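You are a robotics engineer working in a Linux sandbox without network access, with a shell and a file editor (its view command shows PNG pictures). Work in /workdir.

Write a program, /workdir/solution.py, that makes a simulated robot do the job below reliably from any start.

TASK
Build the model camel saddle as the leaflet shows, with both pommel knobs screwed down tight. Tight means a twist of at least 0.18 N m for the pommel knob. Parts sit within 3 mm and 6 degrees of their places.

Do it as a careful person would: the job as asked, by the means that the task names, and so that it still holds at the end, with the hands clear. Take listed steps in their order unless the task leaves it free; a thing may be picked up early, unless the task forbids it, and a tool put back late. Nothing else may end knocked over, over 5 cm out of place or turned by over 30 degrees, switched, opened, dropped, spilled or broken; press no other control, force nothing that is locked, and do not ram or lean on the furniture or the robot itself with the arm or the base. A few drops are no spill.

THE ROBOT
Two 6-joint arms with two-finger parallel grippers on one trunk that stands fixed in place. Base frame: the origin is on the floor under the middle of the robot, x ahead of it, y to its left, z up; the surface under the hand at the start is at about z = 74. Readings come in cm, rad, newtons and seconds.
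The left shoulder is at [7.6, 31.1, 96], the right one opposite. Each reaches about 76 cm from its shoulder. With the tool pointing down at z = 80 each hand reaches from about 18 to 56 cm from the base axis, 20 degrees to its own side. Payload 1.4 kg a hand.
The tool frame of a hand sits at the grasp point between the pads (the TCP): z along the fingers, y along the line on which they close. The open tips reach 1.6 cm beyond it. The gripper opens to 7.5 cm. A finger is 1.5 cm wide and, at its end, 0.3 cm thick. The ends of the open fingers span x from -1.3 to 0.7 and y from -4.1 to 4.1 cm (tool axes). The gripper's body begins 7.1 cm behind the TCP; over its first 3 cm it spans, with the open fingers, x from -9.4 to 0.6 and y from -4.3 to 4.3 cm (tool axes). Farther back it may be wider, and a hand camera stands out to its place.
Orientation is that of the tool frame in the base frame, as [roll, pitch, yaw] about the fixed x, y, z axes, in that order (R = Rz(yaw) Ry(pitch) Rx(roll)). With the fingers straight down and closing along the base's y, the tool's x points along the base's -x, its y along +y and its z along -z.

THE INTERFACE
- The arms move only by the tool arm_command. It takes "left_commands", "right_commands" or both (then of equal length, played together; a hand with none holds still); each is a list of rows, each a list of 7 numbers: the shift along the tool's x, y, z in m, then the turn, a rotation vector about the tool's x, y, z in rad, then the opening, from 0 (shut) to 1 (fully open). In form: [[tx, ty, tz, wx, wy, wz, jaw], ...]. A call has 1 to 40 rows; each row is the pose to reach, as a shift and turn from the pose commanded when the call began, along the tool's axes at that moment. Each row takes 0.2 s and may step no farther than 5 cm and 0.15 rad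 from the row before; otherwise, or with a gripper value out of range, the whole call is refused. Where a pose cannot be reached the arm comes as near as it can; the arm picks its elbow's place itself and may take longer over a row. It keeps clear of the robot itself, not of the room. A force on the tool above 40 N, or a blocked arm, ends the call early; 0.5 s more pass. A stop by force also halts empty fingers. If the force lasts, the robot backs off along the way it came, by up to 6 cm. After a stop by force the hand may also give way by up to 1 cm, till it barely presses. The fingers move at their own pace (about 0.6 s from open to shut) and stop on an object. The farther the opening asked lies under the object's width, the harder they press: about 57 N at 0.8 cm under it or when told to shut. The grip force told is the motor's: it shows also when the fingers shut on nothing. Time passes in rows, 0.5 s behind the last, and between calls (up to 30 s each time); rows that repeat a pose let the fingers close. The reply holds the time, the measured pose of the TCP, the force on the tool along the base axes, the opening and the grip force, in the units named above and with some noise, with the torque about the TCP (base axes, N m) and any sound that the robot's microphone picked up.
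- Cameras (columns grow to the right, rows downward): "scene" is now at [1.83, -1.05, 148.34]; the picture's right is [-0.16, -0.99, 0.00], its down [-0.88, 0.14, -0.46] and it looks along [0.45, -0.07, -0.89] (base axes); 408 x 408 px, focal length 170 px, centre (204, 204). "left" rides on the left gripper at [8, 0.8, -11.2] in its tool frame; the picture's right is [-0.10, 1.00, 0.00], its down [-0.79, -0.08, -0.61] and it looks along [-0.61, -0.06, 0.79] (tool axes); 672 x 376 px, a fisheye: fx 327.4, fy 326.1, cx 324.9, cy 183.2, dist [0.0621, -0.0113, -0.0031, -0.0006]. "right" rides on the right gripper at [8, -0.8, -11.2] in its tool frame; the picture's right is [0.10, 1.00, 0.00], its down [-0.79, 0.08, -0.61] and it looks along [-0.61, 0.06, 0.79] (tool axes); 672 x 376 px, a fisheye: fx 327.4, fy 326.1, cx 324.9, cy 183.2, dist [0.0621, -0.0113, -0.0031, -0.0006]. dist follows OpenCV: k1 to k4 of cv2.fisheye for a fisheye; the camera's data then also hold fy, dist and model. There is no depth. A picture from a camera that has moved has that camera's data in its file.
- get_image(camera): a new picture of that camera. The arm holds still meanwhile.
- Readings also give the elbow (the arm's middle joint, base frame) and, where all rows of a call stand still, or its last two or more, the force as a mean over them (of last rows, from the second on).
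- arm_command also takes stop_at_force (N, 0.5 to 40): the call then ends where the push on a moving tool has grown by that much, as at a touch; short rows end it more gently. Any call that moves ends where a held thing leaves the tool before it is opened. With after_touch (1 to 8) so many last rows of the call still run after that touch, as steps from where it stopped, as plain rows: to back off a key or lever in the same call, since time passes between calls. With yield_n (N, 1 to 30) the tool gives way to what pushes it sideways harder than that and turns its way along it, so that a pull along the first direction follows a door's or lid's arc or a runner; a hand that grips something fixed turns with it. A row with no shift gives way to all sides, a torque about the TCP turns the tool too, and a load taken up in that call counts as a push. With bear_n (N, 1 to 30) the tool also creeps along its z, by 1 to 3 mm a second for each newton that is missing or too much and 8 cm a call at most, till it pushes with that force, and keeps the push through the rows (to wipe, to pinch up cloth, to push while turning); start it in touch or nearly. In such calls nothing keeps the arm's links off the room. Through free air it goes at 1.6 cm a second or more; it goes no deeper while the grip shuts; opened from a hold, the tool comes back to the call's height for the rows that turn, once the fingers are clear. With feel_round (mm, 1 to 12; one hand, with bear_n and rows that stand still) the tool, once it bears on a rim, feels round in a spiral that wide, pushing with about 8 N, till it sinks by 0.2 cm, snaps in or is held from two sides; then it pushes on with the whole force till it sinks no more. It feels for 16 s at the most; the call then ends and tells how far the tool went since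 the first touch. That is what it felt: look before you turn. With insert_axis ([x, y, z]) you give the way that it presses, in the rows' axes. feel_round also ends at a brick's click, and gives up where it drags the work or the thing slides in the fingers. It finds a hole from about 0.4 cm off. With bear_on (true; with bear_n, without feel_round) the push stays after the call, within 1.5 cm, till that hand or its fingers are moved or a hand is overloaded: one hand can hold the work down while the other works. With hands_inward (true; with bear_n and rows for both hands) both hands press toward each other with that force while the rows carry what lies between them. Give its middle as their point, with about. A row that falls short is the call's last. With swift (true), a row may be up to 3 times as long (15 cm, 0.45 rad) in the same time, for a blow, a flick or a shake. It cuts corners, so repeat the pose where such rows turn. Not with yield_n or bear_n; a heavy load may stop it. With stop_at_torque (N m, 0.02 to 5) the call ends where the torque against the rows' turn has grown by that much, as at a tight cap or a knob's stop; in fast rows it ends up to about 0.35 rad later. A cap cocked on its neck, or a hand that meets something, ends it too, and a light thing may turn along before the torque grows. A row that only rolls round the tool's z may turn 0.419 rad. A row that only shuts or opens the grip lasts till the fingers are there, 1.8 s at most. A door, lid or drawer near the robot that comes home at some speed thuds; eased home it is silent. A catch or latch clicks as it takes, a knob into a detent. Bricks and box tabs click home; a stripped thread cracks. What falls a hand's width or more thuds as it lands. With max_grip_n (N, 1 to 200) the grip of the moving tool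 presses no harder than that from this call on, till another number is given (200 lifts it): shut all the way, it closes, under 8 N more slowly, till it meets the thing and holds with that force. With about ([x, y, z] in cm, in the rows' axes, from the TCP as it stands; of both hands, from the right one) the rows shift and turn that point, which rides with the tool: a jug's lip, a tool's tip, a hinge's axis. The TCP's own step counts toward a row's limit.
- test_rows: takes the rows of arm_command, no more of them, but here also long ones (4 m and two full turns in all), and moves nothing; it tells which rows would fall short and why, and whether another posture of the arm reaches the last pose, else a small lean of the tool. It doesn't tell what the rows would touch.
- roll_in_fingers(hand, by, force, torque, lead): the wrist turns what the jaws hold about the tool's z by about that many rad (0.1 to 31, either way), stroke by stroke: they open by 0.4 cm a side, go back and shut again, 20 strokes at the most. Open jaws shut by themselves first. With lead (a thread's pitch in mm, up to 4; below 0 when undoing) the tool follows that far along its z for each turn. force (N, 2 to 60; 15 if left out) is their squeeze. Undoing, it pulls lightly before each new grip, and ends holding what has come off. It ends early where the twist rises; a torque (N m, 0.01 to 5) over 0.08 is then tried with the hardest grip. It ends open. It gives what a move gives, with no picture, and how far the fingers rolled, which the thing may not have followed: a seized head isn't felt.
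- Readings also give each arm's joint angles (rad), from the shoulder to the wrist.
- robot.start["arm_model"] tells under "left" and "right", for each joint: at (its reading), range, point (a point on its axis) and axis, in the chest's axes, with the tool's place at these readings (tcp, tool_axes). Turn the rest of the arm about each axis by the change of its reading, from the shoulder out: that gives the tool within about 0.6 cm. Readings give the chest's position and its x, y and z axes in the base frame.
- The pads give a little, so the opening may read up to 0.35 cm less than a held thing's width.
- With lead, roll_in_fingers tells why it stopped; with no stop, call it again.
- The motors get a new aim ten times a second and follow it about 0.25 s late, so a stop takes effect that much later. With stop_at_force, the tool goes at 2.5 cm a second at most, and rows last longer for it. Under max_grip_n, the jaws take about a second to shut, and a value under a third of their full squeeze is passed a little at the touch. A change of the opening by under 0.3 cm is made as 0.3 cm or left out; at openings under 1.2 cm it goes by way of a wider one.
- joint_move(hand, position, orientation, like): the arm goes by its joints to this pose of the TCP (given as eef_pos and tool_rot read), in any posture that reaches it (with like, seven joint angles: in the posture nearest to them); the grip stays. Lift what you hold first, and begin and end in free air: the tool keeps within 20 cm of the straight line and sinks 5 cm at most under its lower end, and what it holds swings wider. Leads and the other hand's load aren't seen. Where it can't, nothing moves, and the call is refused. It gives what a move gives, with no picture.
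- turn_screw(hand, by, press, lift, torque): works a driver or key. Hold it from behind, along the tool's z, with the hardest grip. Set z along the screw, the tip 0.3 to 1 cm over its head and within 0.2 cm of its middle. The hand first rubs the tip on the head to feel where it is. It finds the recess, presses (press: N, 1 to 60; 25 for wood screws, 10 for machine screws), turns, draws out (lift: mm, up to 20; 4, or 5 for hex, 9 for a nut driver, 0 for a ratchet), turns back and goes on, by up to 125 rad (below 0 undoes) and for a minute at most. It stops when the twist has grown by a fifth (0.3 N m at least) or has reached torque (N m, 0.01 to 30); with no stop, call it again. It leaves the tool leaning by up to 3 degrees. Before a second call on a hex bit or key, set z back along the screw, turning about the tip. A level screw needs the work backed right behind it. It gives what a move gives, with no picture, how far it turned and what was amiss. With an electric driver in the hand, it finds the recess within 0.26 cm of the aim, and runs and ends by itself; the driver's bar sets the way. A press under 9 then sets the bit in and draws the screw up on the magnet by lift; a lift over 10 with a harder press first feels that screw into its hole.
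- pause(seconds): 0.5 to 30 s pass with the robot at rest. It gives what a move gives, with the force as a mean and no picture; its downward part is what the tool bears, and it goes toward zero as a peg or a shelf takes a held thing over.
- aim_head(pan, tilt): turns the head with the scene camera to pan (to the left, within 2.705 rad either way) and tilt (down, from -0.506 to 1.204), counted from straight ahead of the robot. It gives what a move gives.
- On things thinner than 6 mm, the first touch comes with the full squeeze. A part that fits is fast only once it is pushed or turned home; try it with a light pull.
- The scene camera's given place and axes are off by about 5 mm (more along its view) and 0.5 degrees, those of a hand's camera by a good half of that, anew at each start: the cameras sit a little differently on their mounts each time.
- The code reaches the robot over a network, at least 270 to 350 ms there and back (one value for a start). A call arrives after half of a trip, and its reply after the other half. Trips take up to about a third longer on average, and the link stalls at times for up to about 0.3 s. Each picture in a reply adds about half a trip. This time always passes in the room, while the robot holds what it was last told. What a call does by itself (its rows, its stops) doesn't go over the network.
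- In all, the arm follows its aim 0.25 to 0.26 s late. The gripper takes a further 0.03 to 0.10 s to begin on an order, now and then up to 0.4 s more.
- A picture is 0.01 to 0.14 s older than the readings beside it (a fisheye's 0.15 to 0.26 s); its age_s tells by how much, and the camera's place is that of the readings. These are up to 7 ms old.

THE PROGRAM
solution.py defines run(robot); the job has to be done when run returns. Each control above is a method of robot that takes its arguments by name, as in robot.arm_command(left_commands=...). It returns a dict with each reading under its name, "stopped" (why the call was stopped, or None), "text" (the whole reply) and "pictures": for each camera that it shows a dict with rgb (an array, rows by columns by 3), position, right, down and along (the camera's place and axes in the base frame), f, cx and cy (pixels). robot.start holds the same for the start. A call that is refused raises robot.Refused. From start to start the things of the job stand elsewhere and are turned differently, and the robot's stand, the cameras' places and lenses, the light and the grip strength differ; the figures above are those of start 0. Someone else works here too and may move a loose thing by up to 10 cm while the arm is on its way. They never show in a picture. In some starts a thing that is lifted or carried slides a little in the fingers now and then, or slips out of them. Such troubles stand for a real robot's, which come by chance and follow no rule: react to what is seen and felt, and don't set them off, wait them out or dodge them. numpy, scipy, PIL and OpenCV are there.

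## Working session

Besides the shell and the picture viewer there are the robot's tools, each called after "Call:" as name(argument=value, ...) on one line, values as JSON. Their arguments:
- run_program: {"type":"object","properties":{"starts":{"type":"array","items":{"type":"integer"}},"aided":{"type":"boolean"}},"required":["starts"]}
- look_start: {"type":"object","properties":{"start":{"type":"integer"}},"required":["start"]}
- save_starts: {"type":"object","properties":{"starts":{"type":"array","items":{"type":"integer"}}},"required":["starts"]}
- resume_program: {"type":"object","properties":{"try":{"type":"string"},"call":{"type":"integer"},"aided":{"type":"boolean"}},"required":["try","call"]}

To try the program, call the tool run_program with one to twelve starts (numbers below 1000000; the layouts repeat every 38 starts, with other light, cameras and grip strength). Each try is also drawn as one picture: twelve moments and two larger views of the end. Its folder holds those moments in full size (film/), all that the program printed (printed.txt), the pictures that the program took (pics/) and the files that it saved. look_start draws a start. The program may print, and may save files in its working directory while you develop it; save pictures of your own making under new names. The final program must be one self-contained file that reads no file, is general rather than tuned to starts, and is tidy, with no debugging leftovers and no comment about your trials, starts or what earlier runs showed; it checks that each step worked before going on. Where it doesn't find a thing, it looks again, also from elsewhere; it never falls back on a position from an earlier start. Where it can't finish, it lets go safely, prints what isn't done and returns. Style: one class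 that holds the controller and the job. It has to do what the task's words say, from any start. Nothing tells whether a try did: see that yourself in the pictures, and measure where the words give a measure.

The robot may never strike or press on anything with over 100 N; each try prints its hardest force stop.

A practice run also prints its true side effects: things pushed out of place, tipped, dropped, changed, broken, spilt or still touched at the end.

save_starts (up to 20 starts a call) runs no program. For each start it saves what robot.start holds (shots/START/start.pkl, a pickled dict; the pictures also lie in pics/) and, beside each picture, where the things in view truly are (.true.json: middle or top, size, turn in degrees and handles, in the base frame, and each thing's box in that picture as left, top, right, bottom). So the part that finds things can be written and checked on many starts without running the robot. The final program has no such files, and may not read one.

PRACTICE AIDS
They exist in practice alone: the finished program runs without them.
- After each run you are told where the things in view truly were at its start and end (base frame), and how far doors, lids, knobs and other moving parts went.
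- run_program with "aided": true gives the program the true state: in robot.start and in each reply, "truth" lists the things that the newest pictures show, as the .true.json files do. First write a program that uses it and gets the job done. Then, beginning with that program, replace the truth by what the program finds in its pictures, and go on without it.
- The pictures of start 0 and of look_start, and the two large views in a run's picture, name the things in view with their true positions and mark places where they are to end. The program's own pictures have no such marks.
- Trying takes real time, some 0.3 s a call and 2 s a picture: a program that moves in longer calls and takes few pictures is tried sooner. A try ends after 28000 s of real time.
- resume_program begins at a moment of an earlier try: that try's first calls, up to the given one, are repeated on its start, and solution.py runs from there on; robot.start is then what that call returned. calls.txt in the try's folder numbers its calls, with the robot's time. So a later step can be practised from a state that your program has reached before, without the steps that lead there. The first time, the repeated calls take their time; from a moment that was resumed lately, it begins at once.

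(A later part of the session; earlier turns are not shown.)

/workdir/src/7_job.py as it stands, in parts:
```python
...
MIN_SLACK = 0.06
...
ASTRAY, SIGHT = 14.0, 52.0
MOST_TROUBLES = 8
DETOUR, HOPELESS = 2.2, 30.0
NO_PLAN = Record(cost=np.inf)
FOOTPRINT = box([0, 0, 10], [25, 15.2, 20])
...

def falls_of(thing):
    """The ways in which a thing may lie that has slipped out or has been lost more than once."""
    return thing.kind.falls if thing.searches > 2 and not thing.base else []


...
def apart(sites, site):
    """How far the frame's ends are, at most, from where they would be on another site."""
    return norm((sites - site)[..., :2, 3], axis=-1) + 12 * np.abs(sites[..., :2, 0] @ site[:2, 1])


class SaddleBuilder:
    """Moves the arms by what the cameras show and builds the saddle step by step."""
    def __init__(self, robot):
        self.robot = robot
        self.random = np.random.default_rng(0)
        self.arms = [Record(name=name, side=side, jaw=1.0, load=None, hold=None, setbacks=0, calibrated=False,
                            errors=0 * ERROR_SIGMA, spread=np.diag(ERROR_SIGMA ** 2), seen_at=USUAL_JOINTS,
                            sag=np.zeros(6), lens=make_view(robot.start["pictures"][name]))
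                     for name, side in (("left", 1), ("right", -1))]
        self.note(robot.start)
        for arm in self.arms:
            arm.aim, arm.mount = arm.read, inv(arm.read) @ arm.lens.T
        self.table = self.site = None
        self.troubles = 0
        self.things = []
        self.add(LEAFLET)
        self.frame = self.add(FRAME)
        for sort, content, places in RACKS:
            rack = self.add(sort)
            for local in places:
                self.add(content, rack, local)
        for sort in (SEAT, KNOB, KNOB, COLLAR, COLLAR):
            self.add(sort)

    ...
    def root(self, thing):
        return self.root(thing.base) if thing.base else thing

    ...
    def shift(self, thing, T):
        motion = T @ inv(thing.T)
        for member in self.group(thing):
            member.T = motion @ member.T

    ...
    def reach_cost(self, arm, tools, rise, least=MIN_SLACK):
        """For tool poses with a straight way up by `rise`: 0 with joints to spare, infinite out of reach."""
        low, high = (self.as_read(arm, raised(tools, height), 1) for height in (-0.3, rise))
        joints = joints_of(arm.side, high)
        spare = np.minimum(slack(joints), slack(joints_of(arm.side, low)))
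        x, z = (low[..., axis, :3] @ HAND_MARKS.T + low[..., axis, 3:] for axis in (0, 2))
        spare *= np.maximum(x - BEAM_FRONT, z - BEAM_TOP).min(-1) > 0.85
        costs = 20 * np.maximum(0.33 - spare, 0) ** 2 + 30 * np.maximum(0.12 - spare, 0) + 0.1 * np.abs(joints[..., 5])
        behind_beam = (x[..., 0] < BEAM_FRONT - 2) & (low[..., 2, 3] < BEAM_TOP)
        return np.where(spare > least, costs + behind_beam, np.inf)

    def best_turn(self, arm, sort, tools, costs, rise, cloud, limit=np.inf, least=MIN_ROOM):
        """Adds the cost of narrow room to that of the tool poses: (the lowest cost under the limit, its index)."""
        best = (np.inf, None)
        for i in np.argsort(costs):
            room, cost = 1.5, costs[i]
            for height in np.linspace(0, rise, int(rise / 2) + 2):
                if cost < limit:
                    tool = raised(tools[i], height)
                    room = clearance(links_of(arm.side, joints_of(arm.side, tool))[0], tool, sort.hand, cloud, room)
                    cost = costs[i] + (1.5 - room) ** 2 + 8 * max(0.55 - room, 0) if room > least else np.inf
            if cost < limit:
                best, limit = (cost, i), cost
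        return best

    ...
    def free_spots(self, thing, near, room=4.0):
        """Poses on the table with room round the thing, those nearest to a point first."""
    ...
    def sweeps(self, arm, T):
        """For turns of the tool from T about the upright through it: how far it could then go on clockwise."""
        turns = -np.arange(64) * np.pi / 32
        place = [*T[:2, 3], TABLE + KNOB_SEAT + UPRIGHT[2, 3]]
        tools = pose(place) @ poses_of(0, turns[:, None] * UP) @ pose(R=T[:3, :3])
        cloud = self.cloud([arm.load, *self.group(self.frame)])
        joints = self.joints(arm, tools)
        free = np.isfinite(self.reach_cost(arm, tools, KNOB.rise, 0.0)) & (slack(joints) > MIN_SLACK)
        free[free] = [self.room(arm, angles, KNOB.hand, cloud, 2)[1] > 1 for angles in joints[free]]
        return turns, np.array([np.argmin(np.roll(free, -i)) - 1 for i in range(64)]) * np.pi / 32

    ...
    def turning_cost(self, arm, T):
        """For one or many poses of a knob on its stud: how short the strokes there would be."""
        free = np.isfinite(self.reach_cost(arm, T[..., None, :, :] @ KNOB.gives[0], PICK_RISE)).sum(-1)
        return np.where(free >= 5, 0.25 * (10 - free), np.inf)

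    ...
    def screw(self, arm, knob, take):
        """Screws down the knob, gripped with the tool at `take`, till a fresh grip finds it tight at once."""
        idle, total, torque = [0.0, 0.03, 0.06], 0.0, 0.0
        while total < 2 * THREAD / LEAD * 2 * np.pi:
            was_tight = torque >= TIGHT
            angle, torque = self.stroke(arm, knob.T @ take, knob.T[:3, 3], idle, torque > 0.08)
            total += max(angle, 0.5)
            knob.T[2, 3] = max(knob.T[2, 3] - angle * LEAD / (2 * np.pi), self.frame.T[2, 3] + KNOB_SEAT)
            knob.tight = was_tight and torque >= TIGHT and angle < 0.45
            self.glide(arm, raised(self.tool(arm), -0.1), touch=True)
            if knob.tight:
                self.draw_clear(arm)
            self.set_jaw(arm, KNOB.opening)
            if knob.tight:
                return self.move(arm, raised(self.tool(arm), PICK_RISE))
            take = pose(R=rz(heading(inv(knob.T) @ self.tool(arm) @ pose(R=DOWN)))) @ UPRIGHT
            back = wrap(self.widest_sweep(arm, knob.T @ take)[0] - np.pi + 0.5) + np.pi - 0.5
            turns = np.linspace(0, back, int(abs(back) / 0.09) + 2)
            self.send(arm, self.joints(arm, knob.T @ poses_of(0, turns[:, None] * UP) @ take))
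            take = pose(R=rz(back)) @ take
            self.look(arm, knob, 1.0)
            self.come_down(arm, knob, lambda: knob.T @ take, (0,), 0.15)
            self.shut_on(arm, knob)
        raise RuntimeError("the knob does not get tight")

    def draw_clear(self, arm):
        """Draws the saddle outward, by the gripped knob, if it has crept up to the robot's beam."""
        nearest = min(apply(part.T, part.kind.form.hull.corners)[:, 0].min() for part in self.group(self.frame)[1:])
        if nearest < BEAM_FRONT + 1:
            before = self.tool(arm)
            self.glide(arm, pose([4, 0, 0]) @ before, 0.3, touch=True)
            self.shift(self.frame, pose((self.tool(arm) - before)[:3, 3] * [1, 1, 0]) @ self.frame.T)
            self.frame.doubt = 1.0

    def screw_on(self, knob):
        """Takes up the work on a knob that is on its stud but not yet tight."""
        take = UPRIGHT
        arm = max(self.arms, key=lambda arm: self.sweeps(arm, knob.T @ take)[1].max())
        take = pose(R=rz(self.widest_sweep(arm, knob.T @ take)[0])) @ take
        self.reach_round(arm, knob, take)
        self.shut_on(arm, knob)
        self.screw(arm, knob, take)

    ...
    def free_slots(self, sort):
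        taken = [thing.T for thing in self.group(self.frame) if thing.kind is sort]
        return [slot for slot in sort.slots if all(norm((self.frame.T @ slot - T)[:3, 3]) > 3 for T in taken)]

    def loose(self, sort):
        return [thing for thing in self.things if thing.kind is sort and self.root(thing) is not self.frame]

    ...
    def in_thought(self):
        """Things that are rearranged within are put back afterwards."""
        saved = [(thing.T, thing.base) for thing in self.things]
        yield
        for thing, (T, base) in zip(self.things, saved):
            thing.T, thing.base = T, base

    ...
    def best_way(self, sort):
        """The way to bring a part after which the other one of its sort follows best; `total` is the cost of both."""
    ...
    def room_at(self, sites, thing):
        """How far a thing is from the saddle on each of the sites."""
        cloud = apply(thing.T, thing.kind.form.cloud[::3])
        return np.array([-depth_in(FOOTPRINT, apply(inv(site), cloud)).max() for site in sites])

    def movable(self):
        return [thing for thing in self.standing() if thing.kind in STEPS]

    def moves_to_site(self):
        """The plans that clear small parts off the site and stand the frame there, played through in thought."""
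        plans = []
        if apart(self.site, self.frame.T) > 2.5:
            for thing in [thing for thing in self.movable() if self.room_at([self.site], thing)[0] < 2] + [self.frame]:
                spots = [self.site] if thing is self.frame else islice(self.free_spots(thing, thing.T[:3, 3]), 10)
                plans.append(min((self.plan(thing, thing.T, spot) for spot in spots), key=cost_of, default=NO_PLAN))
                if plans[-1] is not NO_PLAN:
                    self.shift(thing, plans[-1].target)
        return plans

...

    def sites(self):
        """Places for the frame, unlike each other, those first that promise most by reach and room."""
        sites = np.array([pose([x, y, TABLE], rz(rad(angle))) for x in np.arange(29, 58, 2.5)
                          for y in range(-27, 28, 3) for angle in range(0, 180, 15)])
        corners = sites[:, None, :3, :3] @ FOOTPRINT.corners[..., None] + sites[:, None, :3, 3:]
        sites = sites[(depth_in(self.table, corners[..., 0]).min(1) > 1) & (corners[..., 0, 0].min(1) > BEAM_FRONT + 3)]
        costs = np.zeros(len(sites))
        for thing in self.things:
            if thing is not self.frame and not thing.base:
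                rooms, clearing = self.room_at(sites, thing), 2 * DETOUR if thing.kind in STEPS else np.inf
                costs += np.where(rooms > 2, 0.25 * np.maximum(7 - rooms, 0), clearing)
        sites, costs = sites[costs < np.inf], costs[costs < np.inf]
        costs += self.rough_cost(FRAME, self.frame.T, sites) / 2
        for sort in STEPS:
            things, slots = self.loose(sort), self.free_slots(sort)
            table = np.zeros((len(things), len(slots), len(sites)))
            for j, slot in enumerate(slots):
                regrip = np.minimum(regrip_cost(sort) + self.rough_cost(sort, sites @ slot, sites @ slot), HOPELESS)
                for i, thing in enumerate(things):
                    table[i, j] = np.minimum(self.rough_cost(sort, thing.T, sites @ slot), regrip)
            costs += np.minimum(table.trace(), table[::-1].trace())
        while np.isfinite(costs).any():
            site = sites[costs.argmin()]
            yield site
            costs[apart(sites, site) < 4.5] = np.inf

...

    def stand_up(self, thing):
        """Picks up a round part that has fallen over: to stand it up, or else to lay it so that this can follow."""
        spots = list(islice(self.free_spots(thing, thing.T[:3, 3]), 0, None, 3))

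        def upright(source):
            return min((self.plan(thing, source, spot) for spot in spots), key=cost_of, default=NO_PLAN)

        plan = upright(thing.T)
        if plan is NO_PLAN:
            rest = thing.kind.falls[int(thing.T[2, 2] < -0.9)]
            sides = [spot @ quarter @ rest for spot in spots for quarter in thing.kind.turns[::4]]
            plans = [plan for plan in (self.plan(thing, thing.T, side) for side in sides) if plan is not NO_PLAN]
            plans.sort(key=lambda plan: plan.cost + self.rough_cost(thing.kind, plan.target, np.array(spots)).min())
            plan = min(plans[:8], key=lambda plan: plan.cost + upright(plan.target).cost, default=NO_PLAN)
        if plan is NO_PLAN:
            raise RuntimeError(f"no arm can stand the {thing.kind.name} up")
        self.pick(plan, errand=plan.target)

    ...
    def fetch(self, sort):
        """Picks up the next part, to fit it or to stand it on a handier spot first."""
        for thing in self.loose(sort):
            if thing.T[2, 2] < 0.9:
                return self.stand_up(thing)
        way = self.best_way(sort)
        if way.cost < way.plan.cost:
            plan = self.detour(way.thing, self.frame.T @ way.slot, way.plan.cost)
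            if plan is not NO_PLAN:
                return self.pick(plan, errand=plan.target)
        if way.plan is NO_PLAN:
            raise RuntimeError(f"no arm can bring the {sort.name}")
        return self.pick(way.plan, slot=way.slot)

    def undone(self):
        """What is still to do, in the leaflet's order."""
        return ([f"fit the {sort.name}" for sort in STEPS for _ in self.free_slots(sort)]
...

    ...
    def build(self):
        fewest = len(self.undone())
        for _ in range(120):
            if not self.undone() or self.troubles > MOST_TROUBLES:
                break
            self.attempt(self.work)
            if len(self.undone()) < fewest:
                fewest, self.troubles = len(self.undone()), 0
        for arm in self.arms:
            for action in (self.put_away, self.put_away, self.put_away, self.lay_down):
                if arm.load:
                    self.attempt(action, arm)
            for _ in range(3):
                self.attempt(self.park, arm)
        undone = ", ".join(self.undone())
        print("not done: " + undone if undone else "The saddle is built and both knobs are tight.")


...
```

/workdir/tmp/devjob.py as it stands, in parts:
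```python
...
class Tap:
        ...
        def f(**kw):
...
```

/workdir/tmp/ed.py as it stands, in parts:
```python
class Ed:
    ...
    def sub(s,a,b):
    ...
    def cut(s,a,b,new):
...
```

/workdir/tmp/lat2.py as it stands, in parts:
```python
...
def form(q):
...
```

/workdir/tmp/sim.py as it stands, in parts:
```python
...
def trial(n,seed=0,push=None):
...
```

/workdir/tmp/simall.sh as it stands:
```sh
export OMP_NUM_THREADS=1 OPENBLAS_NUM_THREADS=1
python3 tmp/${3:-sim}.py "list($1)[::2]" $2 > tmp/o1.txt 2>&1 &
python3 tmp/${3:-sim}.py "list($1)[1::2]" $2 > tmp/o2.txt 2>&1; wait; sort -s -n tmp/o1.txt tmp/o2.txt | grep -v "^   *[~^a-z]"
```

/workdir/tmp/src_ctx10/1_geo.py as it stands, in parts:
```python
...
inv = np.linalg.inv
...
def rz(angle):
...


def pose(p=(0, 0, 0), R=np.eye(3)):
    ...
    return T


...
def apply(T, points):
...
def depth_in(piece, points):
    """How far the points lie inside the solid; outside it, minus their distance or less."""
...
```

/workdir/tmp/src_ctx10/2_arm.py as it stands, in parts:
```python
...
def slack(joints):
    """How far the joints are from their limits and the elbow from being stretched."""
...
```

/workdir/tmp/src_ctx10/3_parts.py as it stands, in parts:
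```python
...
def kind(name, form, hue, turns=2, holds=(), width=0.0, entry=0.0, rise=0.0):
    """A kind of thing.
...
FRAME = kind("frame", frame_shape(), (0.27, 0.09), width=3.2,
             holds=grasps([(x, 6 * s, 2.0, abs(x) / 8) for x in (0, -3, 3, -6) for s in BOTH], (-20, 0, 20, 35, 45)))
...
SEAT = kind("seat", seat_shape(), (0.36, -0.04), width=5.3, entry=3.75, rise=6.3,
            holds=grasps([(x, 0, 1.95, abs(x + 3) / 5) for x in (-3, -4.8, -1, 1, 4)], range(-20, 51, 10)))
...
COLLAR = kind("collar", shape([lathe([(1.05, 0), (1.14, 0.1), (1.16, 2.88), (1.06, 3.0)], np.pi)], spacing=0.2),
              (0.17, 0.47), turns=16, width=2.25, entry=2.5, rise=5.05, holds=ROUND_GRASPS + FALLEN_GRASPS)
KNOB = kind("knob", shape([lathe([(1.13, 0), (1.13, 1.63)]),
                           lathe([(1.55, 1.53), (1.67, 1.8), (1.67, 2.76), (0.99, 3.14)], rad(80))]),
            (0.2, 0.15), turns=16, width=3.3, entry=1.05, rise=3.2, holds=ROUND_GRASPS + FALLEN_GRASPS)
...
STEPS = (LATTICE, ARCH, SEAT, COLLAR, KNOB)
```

```bash
cd /workdir && cp -r src tmp/src_ctx11 && cat tmp/ed.py && sed -n 156,500p src/7_job.py
```

```text
class Ed:
    def __init__(s,f): s.f='/workdir/'+f; s.s=open(s.f).read()
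    def sub(s,a,b):
        assert s.s.count(a)==1,(s.s.count(a),a); s.s=s.s.replace(a,b); s.w(); return s
    def cut(s,a,b,new):
        i=s.s.index(a); j=s.s.index(b,i+1) if b else len(s.s); s.s=s.s[:i]+new+s.s[j:]; s.w(); return s
    def w(s): open(s.f,'w').write(s.s)

    def add(self, sort, base=None, local=np.eye(4)):
        """A thing that is yet to be found. `lost` tells how far from its last place a thing may be."""
        self.things.append(Record(tag=object(), kind=sort, T=raised(local, -999), base=base, local=local, doubt=1.0,
                                  lost=0.0 if base else np.inf, searches=0, misses=0, home=None, tight=False))
        return self.things[-1]

    def group(self, thing):
        """The thing and all that it carries."""
        return [thing] + [part for other in self.things if other.base is thing for part in self.group(other)]

    def root(self, thing):
        return self.root(thing.base) if thing.base else thing

    def standing(self):
        """The things that stand on the table."""
        held = [arm.load for arm in self.arms]
        return [thing for thing in self.things
                if not (thing.base or thing.lost or thing in held or thing.kind is LEAFLET)]

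    def shift(self, thing, T):
        motion = T @ inv(thing.T)
        for member in self.group(thing):
            member.T = motion @ member.T

    def note_fall(self, thing):
        """A thing that has fallen is looked for on the table round the place under it."""
        thing.T = pose([*thing.T[:2, 3], TABLE], rz(heading(thing.T)))
        thing.base, thing.lost = None, ASTRAY
        thing.searches += 1

    def follow_loads(self):
        for arm in self.arms:
            if arm.load:
                self.shift(arm.load, self.tool(arm) @ arm.hold)

    def bodies(self, without=()):
        """The (shape, pose) of the things whose place is known."""
        self.follow_loads()
        return [(BEAM_SHADE, np.eye(4))] + [(thing.kind.form, thing.T) for thing in self.things
                                            if not (thing in without or self.root(thing).lost)]

    def held(self, arm):
        """The (shape, pose in the tool's axes) of the load."""
        return [(arm.load.kind.form, arm.hold)] if arm.load else []

    def hand(self, arm):
        return hand_solids(arm.width if arm.load else max(arm.width, arm.jaw * FULL_OPENING), self.held(arm))

    def cloud(self, without=()):
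        """Points on all that is in the way; lost things count where they were last."""
        self.follow_loads()
        return np.vstack([BEAM.cloud] + [apply(thing.T, thing.kind.form.cloud)
                                         for thing in self.things if thing not in without])

    # ------------------------------------------------------------ looking

    def picture(self, camera):
        return make_view(self.robot.get_image(camera=camera)["pictures"][camera])

    def scene_view(self, pan, tilt):
        self.note(self.robot.aim_head(pan=pan, tilt=tilt))
        view = self.picture("scene")
        view.blind = hidden_by_robot(view, [(arm.side, self.joints(arm)) for arm in self.arms])
        view.arm = None
        return view

    def hand_view(self, arm):
        """A new picture from the hand, with the camera where the arm is believed to hold it."""
        view = self.picture(arm.name)
        joints = self.joints(arm)
        fade = np.r_[np.ones(len(ERROR_SIGMA) - 6), self.error_terms(arm, joints)[-1] * np.ones(6)]
        arm.errors = arm.errors * fade
        arm.spread = arm.spread * np.outer(fade, fade) + np.diag((1 - fade ** 2) * ERROR_SIGMA ** 2)
        arm.spread[-6:, -6:] += np.diag(BACKLASH ** 2)
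        arm.seen_at = joints
        view.T = self.tool(arm) @ arm.mount
        view.blind = hidden_by_hand(view, arm.mount, arm.width)
        view.arm, view.table = arm, self.table
        return view

    def camera_span(self, arm):
        """Six directions in which the arm's errors may lie: how they move the camera and change the errors."""
        terms = np.kron(self.error_terms(arm, arm.seen_at), np.eye(6))
        root = np.linalg.cholesky(terms @ arm.spread @ terms.T)
        return adjoint(inv(arm.mount) @ pose(R=rz(arm.seen_at[5]))) @ root, arm.spread @ terms.T @ inv(root).T

    def match(self, view, things, search=0.0, least=0.0):
        """Fits loose things, with what they carry, and the arm's errors to a hand picture.

        Notes for each whether it was seen: None where too little of it is in view.
        """
        arm = view.arm
        camera, gain = self.camera_span(arm)
        parts = [part for thing in things for part in self.group(thing)]
        blocks = [camera] + [play_of(part) for part in parts]
        ends = np.cumsum([block.shape[1] for block in blocks])
        camera, *spans = [np.pad(block, ((0, 0), (end - block.shape[1], ends[-1] - end)))
                          for block, end in zip(blocks, ends)]
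        for part, span in zip(parts, spans):
            span[5] *= not on_end(part.kind, part.T)
            if part.base and not part.kind.round:
                part.T = between(part.T, part.base.T @ part.local, 0.4)
            if part.base:
                span += adjoint(inv(part.T) @ part.base.T) @ spans[parts.index(part.base)]
        movers = [(part.kind.form, part.T, span) for part, span in zip(parts, spans)]
        others = self.bodies(parts)
        reaches = (12, 6, 3, 2) if search else (6, 3, 2)
        fits = [fit_edges(view, movers, camera, others, reaches)]
        if search and fits[0].amount > 8 and fits[0].worst < 0.6:
            main = int(np.argmax(np.trace(fits[0].amounts, axis1=1, axis2=2)))
            for motion in search_edges(view, [mover[:2] for mover in movers], main, search, (-0.07, 0.0, 0.07), others):
                start = state_for(view, movers[main], camera, motion)
                fits.append(fit_edges(view, movers, camera, others, reaches, start))
        fit = max(fits, key=lambda f: f.share + f.worst - f.cost / (f.amount + 50) - (f.amount < 0.5 * fits[0].amount))
        self.last_fit = fit
        for thing in things:
            own = [self.root(part) is thing for part in parts]
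            found = thing.found = tally(fit.hits[own], fit.amounts[own])
            thing.seen = None if found.amount < (8 if thing.kind.round else 40) else bool(
                found.share > 0.47 and found.worst > 0.38 and found.share + found.worst > least)
        good = [thing for thing in things if thing.seen]
        if good and any(thing.seen is False for thing in things):
            self.match(view, good, search)
        elif good:
            arm.errors = arm.errors + gain @ fit.state[:6]
            arm.spread = arm.spread - gain @ (np.eye(6) - fit.spread[:6, :6]) @ gain.T
            view.T = self.tool(arm) @ arm.mount
            for part, T in zip(parts, fit.poses):
                if self.root(part).seen:
                    part.T, part.doubt = T, 0.12
        for thing in things:
            if search and thing.kind is SEAT:
                self.count_diamonds(view, thing)

    def count_diamonds(self, view, seat):
        """The seat's pattern repeats, so a fit may have caught on the wrong diamond: tries the next on either side."""
        span, others = freedom(0.5, 0.5, 0, 0, 0, 0.04), self.bodies([seat])
        fits = [fit_one(view, SEAT.form, seat.T @ pose([i * DIAMOND, 0, 0]), span, others) for i in (0, -1, 1)]
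        best = max(fits, key=grade_of)
        if min(best.amount, fits[0].amount) > 40 and best.share > 0.55 and grade_of(best) > grade_of(fits[0]) + 0.15:
            seat.T, seat.doubt = best.poses[0], 0.5

    def look(self, arm, thing, search=0.0, strict=False):
        """Corrects the arm and the things in view by a picture, and makes sure that the thing is there.

        Unless the look is strict, a faint outline will do for that.
        """
        view = self.hand_view(arm)
        root = self.root(thing)
        self.match(view, self.standing(), search)
        if root.seen is False:
            faint, doubt, root.doubt = root.found, root.doubt, 1.0
            arm.spread[-6:, -6:] += strict * np.diag((5 * ERROR_SIGMA[-6:]) ** 2)
            self.match(view, [root], 2.5, faint.share + faint.worst + 0.25 * (not strict))
            if root.seen is False and (strict or faint.share < 0.28):
                root.lost = ASTRAY
                raise RuntimeError(f"the {root.kind.name} is not where it was")
            root.doubt = min(root.doubt, doubt)
        return view

    def measure_hold(self, view):
        """Measures how the load sits between the pads: as it was gripped or last found, or as it has slid since.

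        A far swing is believed only where much of the load shows. An arch may also have spun about its round post.
        """
        arm, sort = view.arm, view.arm.load.kind
        tool, others = self.tool(arm), self.bodies([arm.load])
        level = pose(R=ry(np.arctan2(tool[2, 0], tool[2, 2])))

        def fitted(hold, slide=0.05, sink=0.11, sway=0.025, start=(0,) * 6):
            turns = [0.004 + arm.lean / 30, sway * (not sort.round), 0.8 * sway if sort is ARCH else 0.006]
            span = adjoint(inv(hold) @ level) * [slide, 0.04, -sink, *turns]
            swing = np.multiply(start, abs(start[4]) > 2)
            movers = [(sort.form, tool @ hold @ twist(span @ swing), span)]
            fit = fit_edges(view, movers, 0 * span, others, (5, 3, 2), start - swing)
            fit.cost += norm(swing) * (2.5 if fit.amount > 45 else 25)
            return fit

        if arm.width < sort.width - 0.6:
            raise RuntimeError(f"the {sort.name} has slipped out")
        unmoved, fit = fitted(arm.gripped), fitted(arm.taken)
        if grade_of(unmoved) > max(grade_of(fit) - 0.05, 1.0):
            fit, arm.taken = unmoved, arm.gripped
        if grade_of(fit) < max(arm.grade - 0.15, 0.85):
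            poor = grade_of(fit) < max(arm.grade - 0.35, 0.85)
            sways = [0] if sort.round else 1.3 * np.arange(-4, 5) if poor else (0, -1.3, 1.3)
            spins = (-4.5, -3, -1.5, 1.5, 3, 4.5) if sort is ARCH else ()
            starts = chain(product((0, -1.3, 1.3), [0], (0, 0.8, 1.7, 2.7), [0], sways, [0]),
                           product([0], [0], (0, 0.8), [0], (0, -1.3, 1.3), spins))
            slid = max((fitted(arm.taken, 0.25, 0.6, 0.055, start) for start in starts), key=grade_of)
            if grade_of(slid) > grade_of(fit) + 0.15 + 3 / (fit.amount + 1):
                fit, arm.taken = slid, inv(tool) @ slid.poses[0]
        self.last_fit = fit
        if fit.share > 0.3:
            arm.hold, arm.grade = inv(tool) @ fit.poses[0], grade_of(fit)

    # ------------------------------------------------------------ finding

    def spot(self, view, thing, radius):
        """Looks for a thing in a picture, within the radius of its last place."""
        members = self.group(thing)
        spots = spots_on(self.table, 0.8 if thing.kind.round else 1.5)
        spots = spots[norm(spots - thing.T[:3, 3], axis=1) < radius]
        if thing.kind.round:
            spots = spots[in_picture(view, spots + 1.5 * UP, 1.7, SIGHT + 4)]
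        others = self.bodies(members)
        T, grade = find(view, [(part.kind, inv(thing.T) @ part.T) for part in members], spots, others)
        for rest in falls_of(thing):
            place, merit = find(view, [(thing.kind, rest)], spots, others)
            if merit > grade:
                T, grade = place @ rest, merit
        if grade and thing.kind.round:
            rival = KNOB if thing.kind is COLLAR else COLLAR
            nearby = table_grid(0.5, *(T[:2, 3:] + [-1.5, 1.6]))
            grade -= find(view, [(rival, np.eye(4))], nearby, others)[1]
        if grade > 0.1:
            self.shift(thing, T)
            if thing.kind is SEAT:
                self.count_diamonds(view, thing)
            thing.lost, thing.doubt = 0.0, 1.0

    def check_rest(self, view, thing):
        """Makes sure from near by that a round part stands or lies as it seemed to from afar."""
        before = thing.T
        self.spot(view, thing, 4)
        if thing.T[:3, 2] @ before[:3, 2] < 0.96:
            raise RuntimeError(f"the {thing.kind.name} does not lie as it seemed to")
        thing.T = before

    def vantages(self, arm):
        """Free poses of the empty hand, high over the table, at random: (joints, the view from there)."""
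        hand, cloud = self.hand(arm), self.cloud()
        arm.lens.blind = hidden_by_hand(arm.lens, arm.mount, 0)
        for swing, out, pitch, yaw in self.random.uniform([-1.1, 18, -0.25, -0.6], [0.5, 48, 0.6, 0.6], (150, 4)):
            R = rz(swing * arm.side)
            tool = pose(shoulder_of(arm.side) + R @ [out, 0, 1], R @ rz(yaw) @ ry(-pitch) @ DOWN)
            joints = self.joints(arm, tool)
            if slack(joints) > 0.1 and self.room(arm, joints, hand, cloud, 5)[1] >= 5:
                yield joints, Record(**{**vars(arm.lens), "T": tool @ arm.mount, "table": self.table})

    def in_sight(self, view, points):
        """Which of the points the view shows well and from aslant, together with what is round them."""
        eye = view.T[:3, 3]
        seen = in_picture(view, points, 2.8, SIGHT) & (unit(eye - points)[:, 2] < 0.94)
        seen[seen] = first_hit(eye, points[seen], [(Record(solids=[form.hull]), T) for form, T in self.bodies()]) > 1
        return seen

    def overview(self, arms, points):
        """A picture from the hand that can see most of the points, or None if none can see any."""
        options = [(self.in_sight(view, points).sum(), arm, joints)
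                   for arm in arms for joints, view in self.vantages(arm)]
        count, arm, joints = max(options, key=lambda option: option[0], default=(0, None, None))
        if not count:
            return None
        self.park(self.arms[arm.side > 0])
        self.set_jaw(arm, 0)
        self.travel(arm, joints)
        view = self.hand_view(arm)
        self.match(view, self.standing(), 6)
        return view

    def calibrate(self, arm):
        """Finds how the camera sits on the hand, by the fingers' outline against the table; then the arm's errors."""
        outline = np.vstack([apply(inv(arm.mount) @ T, FINGER.P[FINGER.length > 0][::9]) for T in finger_poses(6)])

        def bare(view):
            points = apply(view.T, outline)
            return np.mean(over_table(view, points, 3) & np.isinf(first_hit(view.T[:3, 3], points, self.bodies())))

        self.park(self.arms[arm.side > 0])
        self.travel(arm, max(self.vantages(arm), key=lambda vantage: bare(vantage[1]))[0])
        mount, span = arm.mount, freedom(0.2, 0.2, 0.37, 0.004, 0.004, 0.004)
        for width, searches in ((FULL_OPENING, (12, 24, 40)), (4.5, (8,))):
            self.set_jaw(arm, width)
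            view = self.picture(arm.name)
            view.T = mount
            fingers = [(FINGER, T, 0 * span) for T in finger_poses(arm.width)]
            fit = max((fit_edges(view, fingers, span, reaches=(reach, reach // 2, 4, 2)) for reach in searches),
                      key=grade_of)
            self.last_fit = fit
            if fit.worst < 0.45:
                raise RuntimeError("the fingers are not seen well")
            mount, span = fit.camera, span @ np.linalg.cholesky(fit.spread)
        arm.mount = mount
        marks = [apply(thing.T, ring(3, 8, sides=5)) for thing in self.standing() if not thing.kind.round]
        if not (marks and self.overview([arm], np.vstack(marks)) and any(thing.seen for thing in self.standing())):
            raise RuntimeError("the hand's camera does not find the things that the head's has seen")
        arm.calibrated = True

    def views(self):
        """Ever more pictures to search: from the hands as they are, from the head, from the hands moved about."""
        for arm in self.arms:
            if arm.calibrated and not self.parked(arm):
                view = self.hand_view(arm)
                self.match(view, self.standing(), 2.5)
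                yield view
        for pan, tilt in ((0, 0.95), (0.4, 1.0), (-0.4, 0.85)):
            if any(thing.lost and not thing.kind.round for thing in self.things):
                for arm in self.arms:
                    self.park(arm)
                view = self.scene_view(pan, tilt)
                self.table = self.table or find_table(view)
                yield view
        for arm in self.arms:
            if not arm.calibrated:
                self.calibrate(arm)
        unseen = spots_on(self.table, 3) + 1.5 * UP
        while True:
            near = [norm(unseen - thing.T[:3, 3], axis=1) < thing.lost for thing in self.missing()]
            unseen = unseen[np.any(near, 0)]
            view = self.overview([arm for arm in self.arms if not arm.load], unseen)
            if not view:
                return
            seen = self.in_sight(view, unseen)
            yield view
            if not seen.any():
                return
            unseen = unseen[~seen]

    def missing(self):
        return [thing for thing in self.things if thing.lost and thing.kind is not LEAFLET]

    def survey(self):
        """Finds all things whose place is not known.

        Where that fails, the next search takes in the whole table and also makes sure of the small things found so far.
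        """
        for thing in self.missing():
            thing.searches += 1
        for view in self.views():
            for thing in self.things:
                if thing.lost and (view.arm or not thing.kind.round):
                    self.spot(view, thing, thing.lost)
            if not self.missing():
                return
        missing = self.missing()
        if any(np.isinf(thing.lost) and thing.kind.round for thing in missing):
            for thing in self.standing():
                thing.lost = 3.0 * thing.kind.round
        for thing in missing:
            thing.lost = np.inf
        raise RuntimeError("not found: " + ", ".join(thing.kind.name for thing in missing))

    # ------------------------------------------------------------ planning
```

```bash
cd /workdir && cat > tmp/e1.py <<'E'
exec(open('tmp/ed.py').read())
e=Ed('src/7_job.py')
e.cut("    def draw_clear(","    def screw_on(","")
e.sub("""            if knob.tight:
                self.draw_clear(arm)
""","")
e.sub("        self.troubles = 0\n","        self.troubles = self.strain = 0\n")
e.sub("return np.where(spare > least, costs + behind_beam, np.inf)","return np.where(spare > least / (1 + self.strain), costs + behind_beam, np.inf)")
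e.sub("        best = (np.inf, None)\n","        best, least = (np.inf, None), least - 0.2 * self.strain\n")
e.sub("(slack(joints) > MIN_SLACK)","(slack(joints) > MIN_SLACK / (1 + self.strain))")
e.sub("""        free = np.isfinite(self.reach_cost(arm, tools, KNOB.rise, 0.0)) & (slack(joints) > MIN_SLACK / (1 + self.strain))
""","""        free = np.isfinite(self.reach_cost(arm, tools, KNOB.rise, 0.0))
        free &= slack(joints) > MIN_SLACK / (1 + self.strain)
""")
e.sub("np.where(free >= 5, 0.25 * (10 - free), np.inf)","np.where(free >= 5 - self.strain, 0.25 * (10 - free) + np.maximum(6 - free, 0), np.inf)")
e.cut("    def moves_to_site(","    def sites(",'''    def assemble(self, sort):
        """Puts the parts of a sort in their slots, in thought."""
        for thing, slot in zip(self.loose(sort), self.free_slots(sort)):
            thing.T, thing.base = self.frame.T @ slot, self.frame

    def hemmed_in(self, thing, T):
        """Whether a part at this pose would be much harder to take beside the growing saddle than now."""
        if depth_in(FOOTPRINT, apply(inv(self.site) @ T, thing.kind.form.hull.corners)).max() < -10:
            return False
        now = self.plan(thing, T, T).cost
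        with self.in_thought():
            self.shift(self.frame, self.site)
            for sort in STEPS[:STEPS.index(thing.kind)]:
                self.assemble(sort)
            return self.plan(thing, T, T).cost > now + 2 * DETOUR

    def moves_to_site(self):
        """The plans that clear small parts away from the site and stand the frame there, played through in thought."""
        plans, moving = [], apart(self.site, self.frame.T) > 2.5
        for thing in self.movable():
            in_the_way = moving and self.room_at([self.site], thing)[0] < 2
            if in_the_way or self.hemmed_in(thing, thing.T):
                spots = (spot for spot in self.free_spots(thing, thing.T[:3, 3]) if not self.hemmed_in(thing, spot))
                plan = cheapest(self.plan(thing, thing.T, spot) for spot in islice(spots, 10))
                if plan is not NO_PLAN:
                    plans.append(plan)
                    self.shift(thing, plan.target)
                elif in_the_way:
                    return [NO_PLAN]
        if moving:
            plans.append(self.plan(self.frame, self.frame.T, self.site))
            self.shift(self.frame, self.site)
        return plans

    def rehearse(self, site, enough):
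        """The cost of the whole job with the frame at the site, added up till it is `enough`."""
        self.site = site
        with self.in_thought():
            total = sum(DETOUR + plan.cost / 2 for plan in self.moves_to_site())
            for sort in STEPS:
                if total < enough:
                    total += self.best_way(sort).total
                    self.assemble(sort)
        return total

''')
e.sub('''def falls_of(thing):''','''def cheapest(plans):
    return min(plans, key=cost_of, default=NO_PLAN)


def falls_of(thing):''')
e.sub("return min((self.plan(thing, source, spot) for spot in spots), key=cost_of, default=NO_PLAN)","return cheapest(self.plan(thing, source, spot) for spot in spots)")
e.sub('''            raise RuntimeError(f"no arm can stand the {thing.kind.name} up")''','''            self.find_no_way(thing)''')
e.sub('''            raise RuntimeError(f"no arm can bring the {sort.name}")''','''            self.find_no_way(way.thing)''')
e.sub('''    def stand_up(self, thing):''','''    def find_no_way(self, thing):
        """Gives up a plan. The next ones may keep smaller margins; failing that, the thing is looked for anew."""
        if self.strain < MOST_STRAIN:
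            self.strain += 1
        else:
            self.root(thing).lost = ASTRAY
        raise RuntimeError(f"no arm can bring the {thing.kind.name}")

    def stand_up(self, thing):''')
e.sub("MOST_TROUBLES = 8\n","MOST_TROUBLES, MOST_STRAIN = 10, 2\n")
e.sub("fewest, self.troubles = len(self.undone()), 0","fewest, self.troubles, self.strain = len(self.undone()), 0, 0")
E
python3 tmp/e1.py && cat tmp/dev.py | head -30; cat tmp/simfall.py; cat tmp/devjob.py
```

```text
import pickle,sys,time,json
from PIL import Image
import glob
for f in sorted(glob.glob('/workdir/src/[1-7]_*.py')): exec(compile(open(f).read(),f,'exec'))
sys.path.insert(0,'/workdir/tmp')
from sheet import sheet
np.set_printoptions(precision=2,suppress=True,linewidth=200)
def load(run):
    import glob
    return pickle.load(open(glob.glob(f'/workdir/runs/{run}*')[0]+'/log.pkl','rb'))
def overlay(view,bodies,scale=2,crop=None,others=(),pad=20):
    im=cv2.resize(view.rgb,None,fx=scale,fy=scale,interpolation=cv2.INTER_CUBIC);allp=[]
    for i,(f,T) in enumerate(bodies):
        e=visible_edges(view,f,T,[b for j,b in enumerate(bodies) if j!=i]+list(others),most=5000)
        for p,s in zip(e.pixels,e.sign):
            q=(p+.5)*scale-.5
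            cv2.circle(im,(int(q[0]*16),int(q[1]*16)),14,(0,255,0) if s else (0,200,255),-1,cv2.LINE_AA,4)
        allp.append(e.pixels)
    im=Image.fromarray(im)
    if crop:
        a=np.vstack(allp)
        if len(a):
            c=(a.min(0)+a.max(0))/2*scale; im=im.crop((int(c[0]-crop[0]/2),int(c[1]-crop[1]/2),int(c[0]-crop[0]/2)+crop[0],int(c[1]-crop[1]/2)+crop[1]))
    return im.rotate(180) if view.bend is not None else im
def truthT(t): return pose([t['centre'][0],t['centre'][1],t['foot_top_z'][0]],rz(rad(t['yaw'])))
def toolT(rd,h): return pose(rd[h+'_eef_pos'],Rotation.from_euler('xyz',rd[h+'_tool_rot']).as_matrix())
def zoom(view,u0,v0,w,h,scale):
    # crop of the raw (unrotated) picture with a pixel grid
    im=cv2.resize(view.rgb[v0:v0+h,u0:u0+w],None,fx=scale,fy=scale,interpolation=cv2.INTER_CUBIC)
    im=(255*(im/255.)**.7).astype(np.uint8)
exec(open('/workdir/tmp/sim.py').read().split("if __name__")[0])
for n in eval(sys.argv[1]):
    s=Sim(n,int(sys.argv[2]));t0=time.time()
    for t in [t for t in s.things if t.kind.round]:
        r=t.kind.falls[s.rng.integers(len(t.kind.falls))];t.T=pose(t.T[:3,3],rz(s.rng.uniform(0,7)))@r;s.out.append(f'| {np.degrees(np.arccos(r[2,2])):.0f}@{t.T[0,3]:.0f},{t.T[1,3]:.0f}')
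        with contextlib.redirect_stdout(io.StringIO()):
            for k in range(3):
                s.troubles=0
                if t.T[2,2]>.9 or not s.attempt(s.stand_up,t): break
                a=[a for a in s.arms if a.load][0]
                if not s.attempt(s.deliver,a): a.load=None;t.T=raised(t.T,-999);break
        if t.T[2,2]<.9: s.out.append('FAIL')
    print(n,f'{time.time()-t0:.0f}s',' '.join(s.out),flush=True)
import pickle, time, traceback
np.set_printoptions(precision=2, suppress=True, linewidth=200)
NAMES = {'saddle frame': FRAME, 'arch rack': ARCH_RACK, 'lattice rack': LATTICE_RACK, 'saddle seat': SEAT, 'pommel collar': COLLAR,
         'pommel knob': KNOB, 'side lattice': LATTICE, 'saddle arch': ARCH, 'leaflet': LEAFLET}
def truthT(t): return pose([t['centre'][0], t['centre'][1], t['foot_top_z'][0]], rz(rad(t['yaw'])))
def six(T): return untwist(T) * [1, 1, 1, 57.3, 57.3, 57.3]
NOTES = open('notes.txt' if 'KIND_DEV' not in globals() else '/dev/null', 'w')
class Tap:
    def __init__(s, robot): s.r = robot; s.n = 0; s.start = robot.start; s.Refused = robot.Refused; s.last = robot.start; s.truth = robot.start.get('truth', [])
    def __getattr__(s, name):
        def f(**kw):
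            r = getattr(s.r, name)(**kw); s.n += 1; s.last = r
            if r.get('truth'): s.truth = r['truth']
            return r
        return f
class Dev(SaddleBuilder):
    def __init__(s, robot):
        s.log = []; s.depth = 0; R = Tap(robot)
        if 'left' not in R.start.get('pictures', {}) or 'right' not in R.start['pictures']:
            R.start = dict(R.pause(seconds=1)); R.start['pictures'] = {}; R.start['truth'] = []
            for c in ('left', 'right', 'scene'):
                r = R.get_image(camera=c); R.start['pictures'].update(r['pictures']); R.start['truth'] += r.get('truth') or []
        super().__init__(R)
    def p(s, *a): print(f'[{s.robot.n}]', *a, file=NOTES, flush=True)
    def snap(s):
        return dict(arms=[dict(vars(a), load=None if a.load is None else s.things.index(a.load)) for a in s.arms],
                    things=[dict(vars(t), tag=None, found=None, kind=t.kind.name, base=None if t.base is None else s.things.index(t.base)) for t in s.things])
    def send(s, arm, path, *a, **o):
        r = super().send(arm, path, *a, **o); poses = [tool_of(arm.side, path[-1])]
        odd = {k: v for k, v in r.items() if v and not k.startswith(('left_', 'right_', 'chest', 'head', 'time', 'text', 'truth', 'pictures')) and 'allow' not in k}
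        s.log.append(dict(n=s.robot.n, what='send', arm=arm.name, goal=poses[-1], read=arm.read, aim=arm.aim, touch=bool(a and a[0] or o.get('touch')), last=path[-1] - path[max(len(path) - 6, 0)], force=r[arm.name + '_contact_force']))
        if VERBOSE > 2 or odd and not o.get("stop_at_torque"): s.p('  send', arm.name, len(poses), 'miss', six(pose(-poses[-1][:3, 3]) @ arm.read @ pose(R=poses[-1][:3, :3].T)), 'F', r[arm.name + '_contact_force'], 'w', arm.width, odd or '')
        return r
    def picture(s, camera):
        v = super().picture(camera)
        s.log.append(dict(n=s.robot.n, what='pic', cam=camera, truth=s.robot.last.get('truth'), **s.snap())); return v
    def match(s, view, things, *a):
        top = not s.depth; s.depth += 1; C = view.T; T0 = [t.T for t in things]; t0 = time.process_time()
        try: super().match(view, things, *a)
        finally: s.depth -= 1
        if top:
            s.log.append(dict(n=s.robot.n, what='match', cam=view.T, **s.snap()))
            if VERBOSE > 1 or any(t.seen is False for t in things):
                s.p('  match', view.arm.name[0], 'cam', six(inv(C) @ view.T).round(1), ' '.join(f"{t.kind.name.replace(' ', '')[-7:]}{'' if t.seen else '!!'}:{t.found.share:.2f}/{t.found.worst:.2f}n{t.found.amount:.0f}d{norm((t.T - T)[:3, 3]):.1f}" for t, T in zip(things, T0) if t.seen is not None), f'{time.process_time() - t0:.1f}s')
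    def held_error(s, a):
        """true place of the load less the believed one, in the load's axes, gauge taken from the nearest big thing"""
        s.bodies(); tr = s.robot.last.get('truth') or []; L = a.load
        c = [t for t in tr if NAMES.get(t['name']) is L.kind]
        ref = [(norm((o.T - L.T)[:2, 3]), o.T @ inv(min(truthT(t) @ o.kind.turns, key=lambda A: gap(A, o.T)[1]))) for o in s.standing() if not o.kind.round
               for t in tr if NAMES.get(t['name']) is o.kind and norm((truthT(t) - o.T)[:3, 3]) < 2]
        if not c: return ''
        G = min(ref, key=lambda r: r[0])[1] if ref else np.eye(4)
        t = min(c, key=lambda t: norm((truthT(t) - L.T)[:3, 3])); C = L.kind.form.hull.middle
        return f"true-believed {apply(inv(L.T) @ G, t['centre']) - C} yaw {wrap(t['yaw'] - np.degrees(heading(inv(G) @ L.T)), 180) * (not L.kind.round):.1f} tilt {t['tilt']}/{np.degrees(np.arccos(min(L.T[2, 2], 1))):.1f}"
    def measure_hold(s, view):
        a = view.arm; H = a.hold; K = a.taken
        try: super().measure_hold(view)
        finally:
            f = s.last_fit
            if VERBOSE > 1 or norm((a.hold - H)[:3, 3]) > .25 or K is not a.taken: s.p('  hold' + '*' * (K is not a.taken), a.load.kind.name, f'{f.share:.2f} {f.worst:.2f} n{f.amount:.0f} c{f.cost:.0f}', six(inv(K) @ a.hold), s.held_error(a))
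            s.log.append(dict(n=s.robot.n, what='hold', cam=view.T, **s.snap()))
    def come_down(s, arm, thing, goal, heights, *a):
        n = s.robot.n; ok = super().come_down(arm, thing, goal, heights, *a); G = raised(goal(), heights[-1]); T = s.tool(arm)
        s.log.append(dict(n=s.robot.n, what='down', more=(s.robot.n - n) // 2 - len(heights), err=s.held_error(arm) if arm.load else ''))
        if VERBOSE > 1 or (s.robot.n - n) // 2 - len(heights) > 4: s.p(' down' if ok else ' BLOCKED', (s.robot.n - n) // 2 - len(heights), 'more; miss', T[:3, 3] - G[:3, 3], six(T @ inv(G))[3:], s.held_error(arm) if arm.load else '')
        return ok
    def pick(s, plan, slot=None, errand=None):
        arm, thing, take = plan.arm, plan.thing, plan.take
        s.p('PICK', arm.name[0], thing.kind.name, thing.T[:2, 3].round(), 'at', take[:2, 3].round(1), 'pitch', round(np.degrees(np.arccos(-take[2, 2]))), 'yaw', round(np.degrees(heading(take @ pose(R=DOWN)))), f'cost {plan.cost:.1f}')
        super().pick(plan, slot, errand)
        if VERBOSE > 1: s.p(' picked w', arm.width, 'error', six(s.error_at(arm, arm.read)))
    def spot(s, view, thing, radius):
        was = thing.lost; T = thing.T; super().spot(view, thing, radius)
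        if thing.T is not T:
            c = [norm((truthT(t) - thing.T)[:3, 3]) for t in s.robot.truth if NAMES.get(t['name']) is thing.kind]
            if VERBOSE > 1 or was < 99 or c and min(c) > 2: s.p('found', thing.kind.name, thing.T[:2, 3].round(1), view.arm and view.arm.name, 'moved', round(min(norm((T - thing.T)[:3, 3]), 99), 1), 'err', c and round(min(c), 1))
    def calibrate(s, arm):
        M = arm.mount
        try: super().calibrate(arm)
        finally: s.p('calib', arm.name[0], six(inv(M) @ arm.mount)[:3], 'err', six(s.error_at(arm, arm.read)).round(1))
    def thread_holds(s, arm, post):
        r = super().thread_holds(arm, post); a, b, rise = s.last_fit
        s.p(f'  pull {r} stayed {a.share:.2f} lifted {b.share:.2f} n{a.amount:.0f} rise {rise:.2f}', [round(t['foot_top_z'][0] - TABLE, 1) for t in s.robot.truth if t['name'] in ('saddle arch', 'pommel knob')]); return r
    def survey(s):
        super().survey(); s.p('surveyed')
    def check_seat(s, view, thing):
        T = thing.T
        try: super().check_seat(view, thing)
        finally:
            f = s.last_fit; s.log.append(dict(n=s.robot.n, what='seat', kind=thing.kind.name, share=f.share, dz=(f.poses[0] - T)[2, 3]))
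            if VERBOSE > 1 or f.share < .45 or abs((f.poses[0] - T)[2, 3]) > .2: s.p(f'  seat {f.share:.2f} dz {(f.poses[0] - T)[2, 3]:.2f}')
    def attempt(s, action, *a):
        def g(*a):
            try: action(*a)
            except Exception as x:
                s.p('TROUBLE', " < ".join(f"{f.name}:{f.lineno}" for f in traceback.extract_tb(x.__traceback__)[::-1][:9] if f.name not in ('g', 'work')).replace('SaddleBuilder', '')); raise
        if action == s.retreat: return super().attempt(action, *a)
        return super().attempt(g, *a)
    def stroke(s, arm, start, axis, idle, careful):
        r = super().stroke(arm, start, axis, idle, careful)
        if r[1] > .08: s.p('  stroke', np.array(r), 'F', s.log[-1].get('force'), 'idle', np.array([np.median(idle), np.std(idle[:60]), len(idle)]), 'lag', np.degrees(joints_of(arm.side, arm.aim) - s.joints(arm))[5].round(1))
        return r
    def set_down(s, arm, target):
        s.p('SET DOWN', target[:3, 3], round(np.degrees(heading(target)))); super().set_down(arm, target)
    def insert(s, arm, base, local):
        n = len([e for e in s.log if e['what'] == 'down']); k = arm.load.kind
        super().insert(arm, base, local); D = [e for e in s.log if e['what'] == 'down'][n:]
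        if k is not KNOB and len(D) > 1: s.p('INSERT tries', len(D), D[0]['err'])
    def show(s):
        tr = s.robot.truth; fr = [t for t in tr if t['name'] == 'saddle frame']
        if fr:
            B = inv(truthT(fr[0])); o = ''
            for t in tr:
                q = apply(B, [*t['centre'][:2], t['foot_top_z'][0]])
                if abs(q[0]) < 12 and abs(q[1]) < 8 and t is not fr[0]: o += f" {t['name'].split()[1]}{q} y{wrap(t['yaw'] - fr[0]['yaw'], 180):.0f} t{t['tilt']}"
            s.p(' truth frame', fr[0]['centre'][:2], fr[0]['yaw'], o)
    def build(s):
        try: super().build()
        except Exception as x: s.p("FAILED", repr(x), " < ".join(f"{f.name}:{f.lineno}" for f in traceback.extract_tb(x.__traceback__)[::-1][:7]))
        finally: s.show(); pickle.dump(s.log, open('log.pkl', 'wb'))
def run(robot): Dev(robot).build()
VERBOSE = 1
```

```bash
cd /workdir && cat > tmp/simn.py <<'E'
exec(open('/workdir/tmp/sim.py').read().split("if __name__")[0])
Base=Sim
class Sim(Base):
    def let_go(s,arm,T,base=None,*a):
        t=arm.load; super().let_go(arm,T,base,*a); r=s.root(t)
        k=.35 if base is None else .2
        s.shift(r,pose([*s.rng.normal(0,k,2),0])@r.T@pose(R=rz(s.rng.normal(0,k/15))))
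    def survey(s):
        for t in s.things: t.lost=0.
    def attempt(s,action,*a):
        if action==s.retreat: return SaddleBuilder.attempt(s,action,*a)
        def g(*a):
            try: action(*a)
            except RuntimeError as x:
                if str(x)!='pushed': s.out.append('!'+str(x)[:34].replace(' ','_')+'@'+'<'.join(f.name for f in traceback.extract_tb(x.__traceback__)[::-1][1:3]))
                if s.troubles>=5: s.troubles=99
                raise
        return SaddleBuilder.attempt(s,g,*a)
seed=int(sys.argv[2])
for n in eval(sys.argv[1]):
    k=[FRAME,SEAT,COLLAR,KNOB,SEAT,COLLAR,KNOB][(n+seed)%7]
    trial(n,seed,lambda s,t,arm: t.kind is k and not arm.load and (not k.round or s.rng.random()<.6))
E
time bash tmp/simall.sh "range(38)" 1 simn | cut -c1-230
```

```text
Still running in the background as job /tmp/bash_jobs.1000/e08a1fda20a4 (pid 9376).
```

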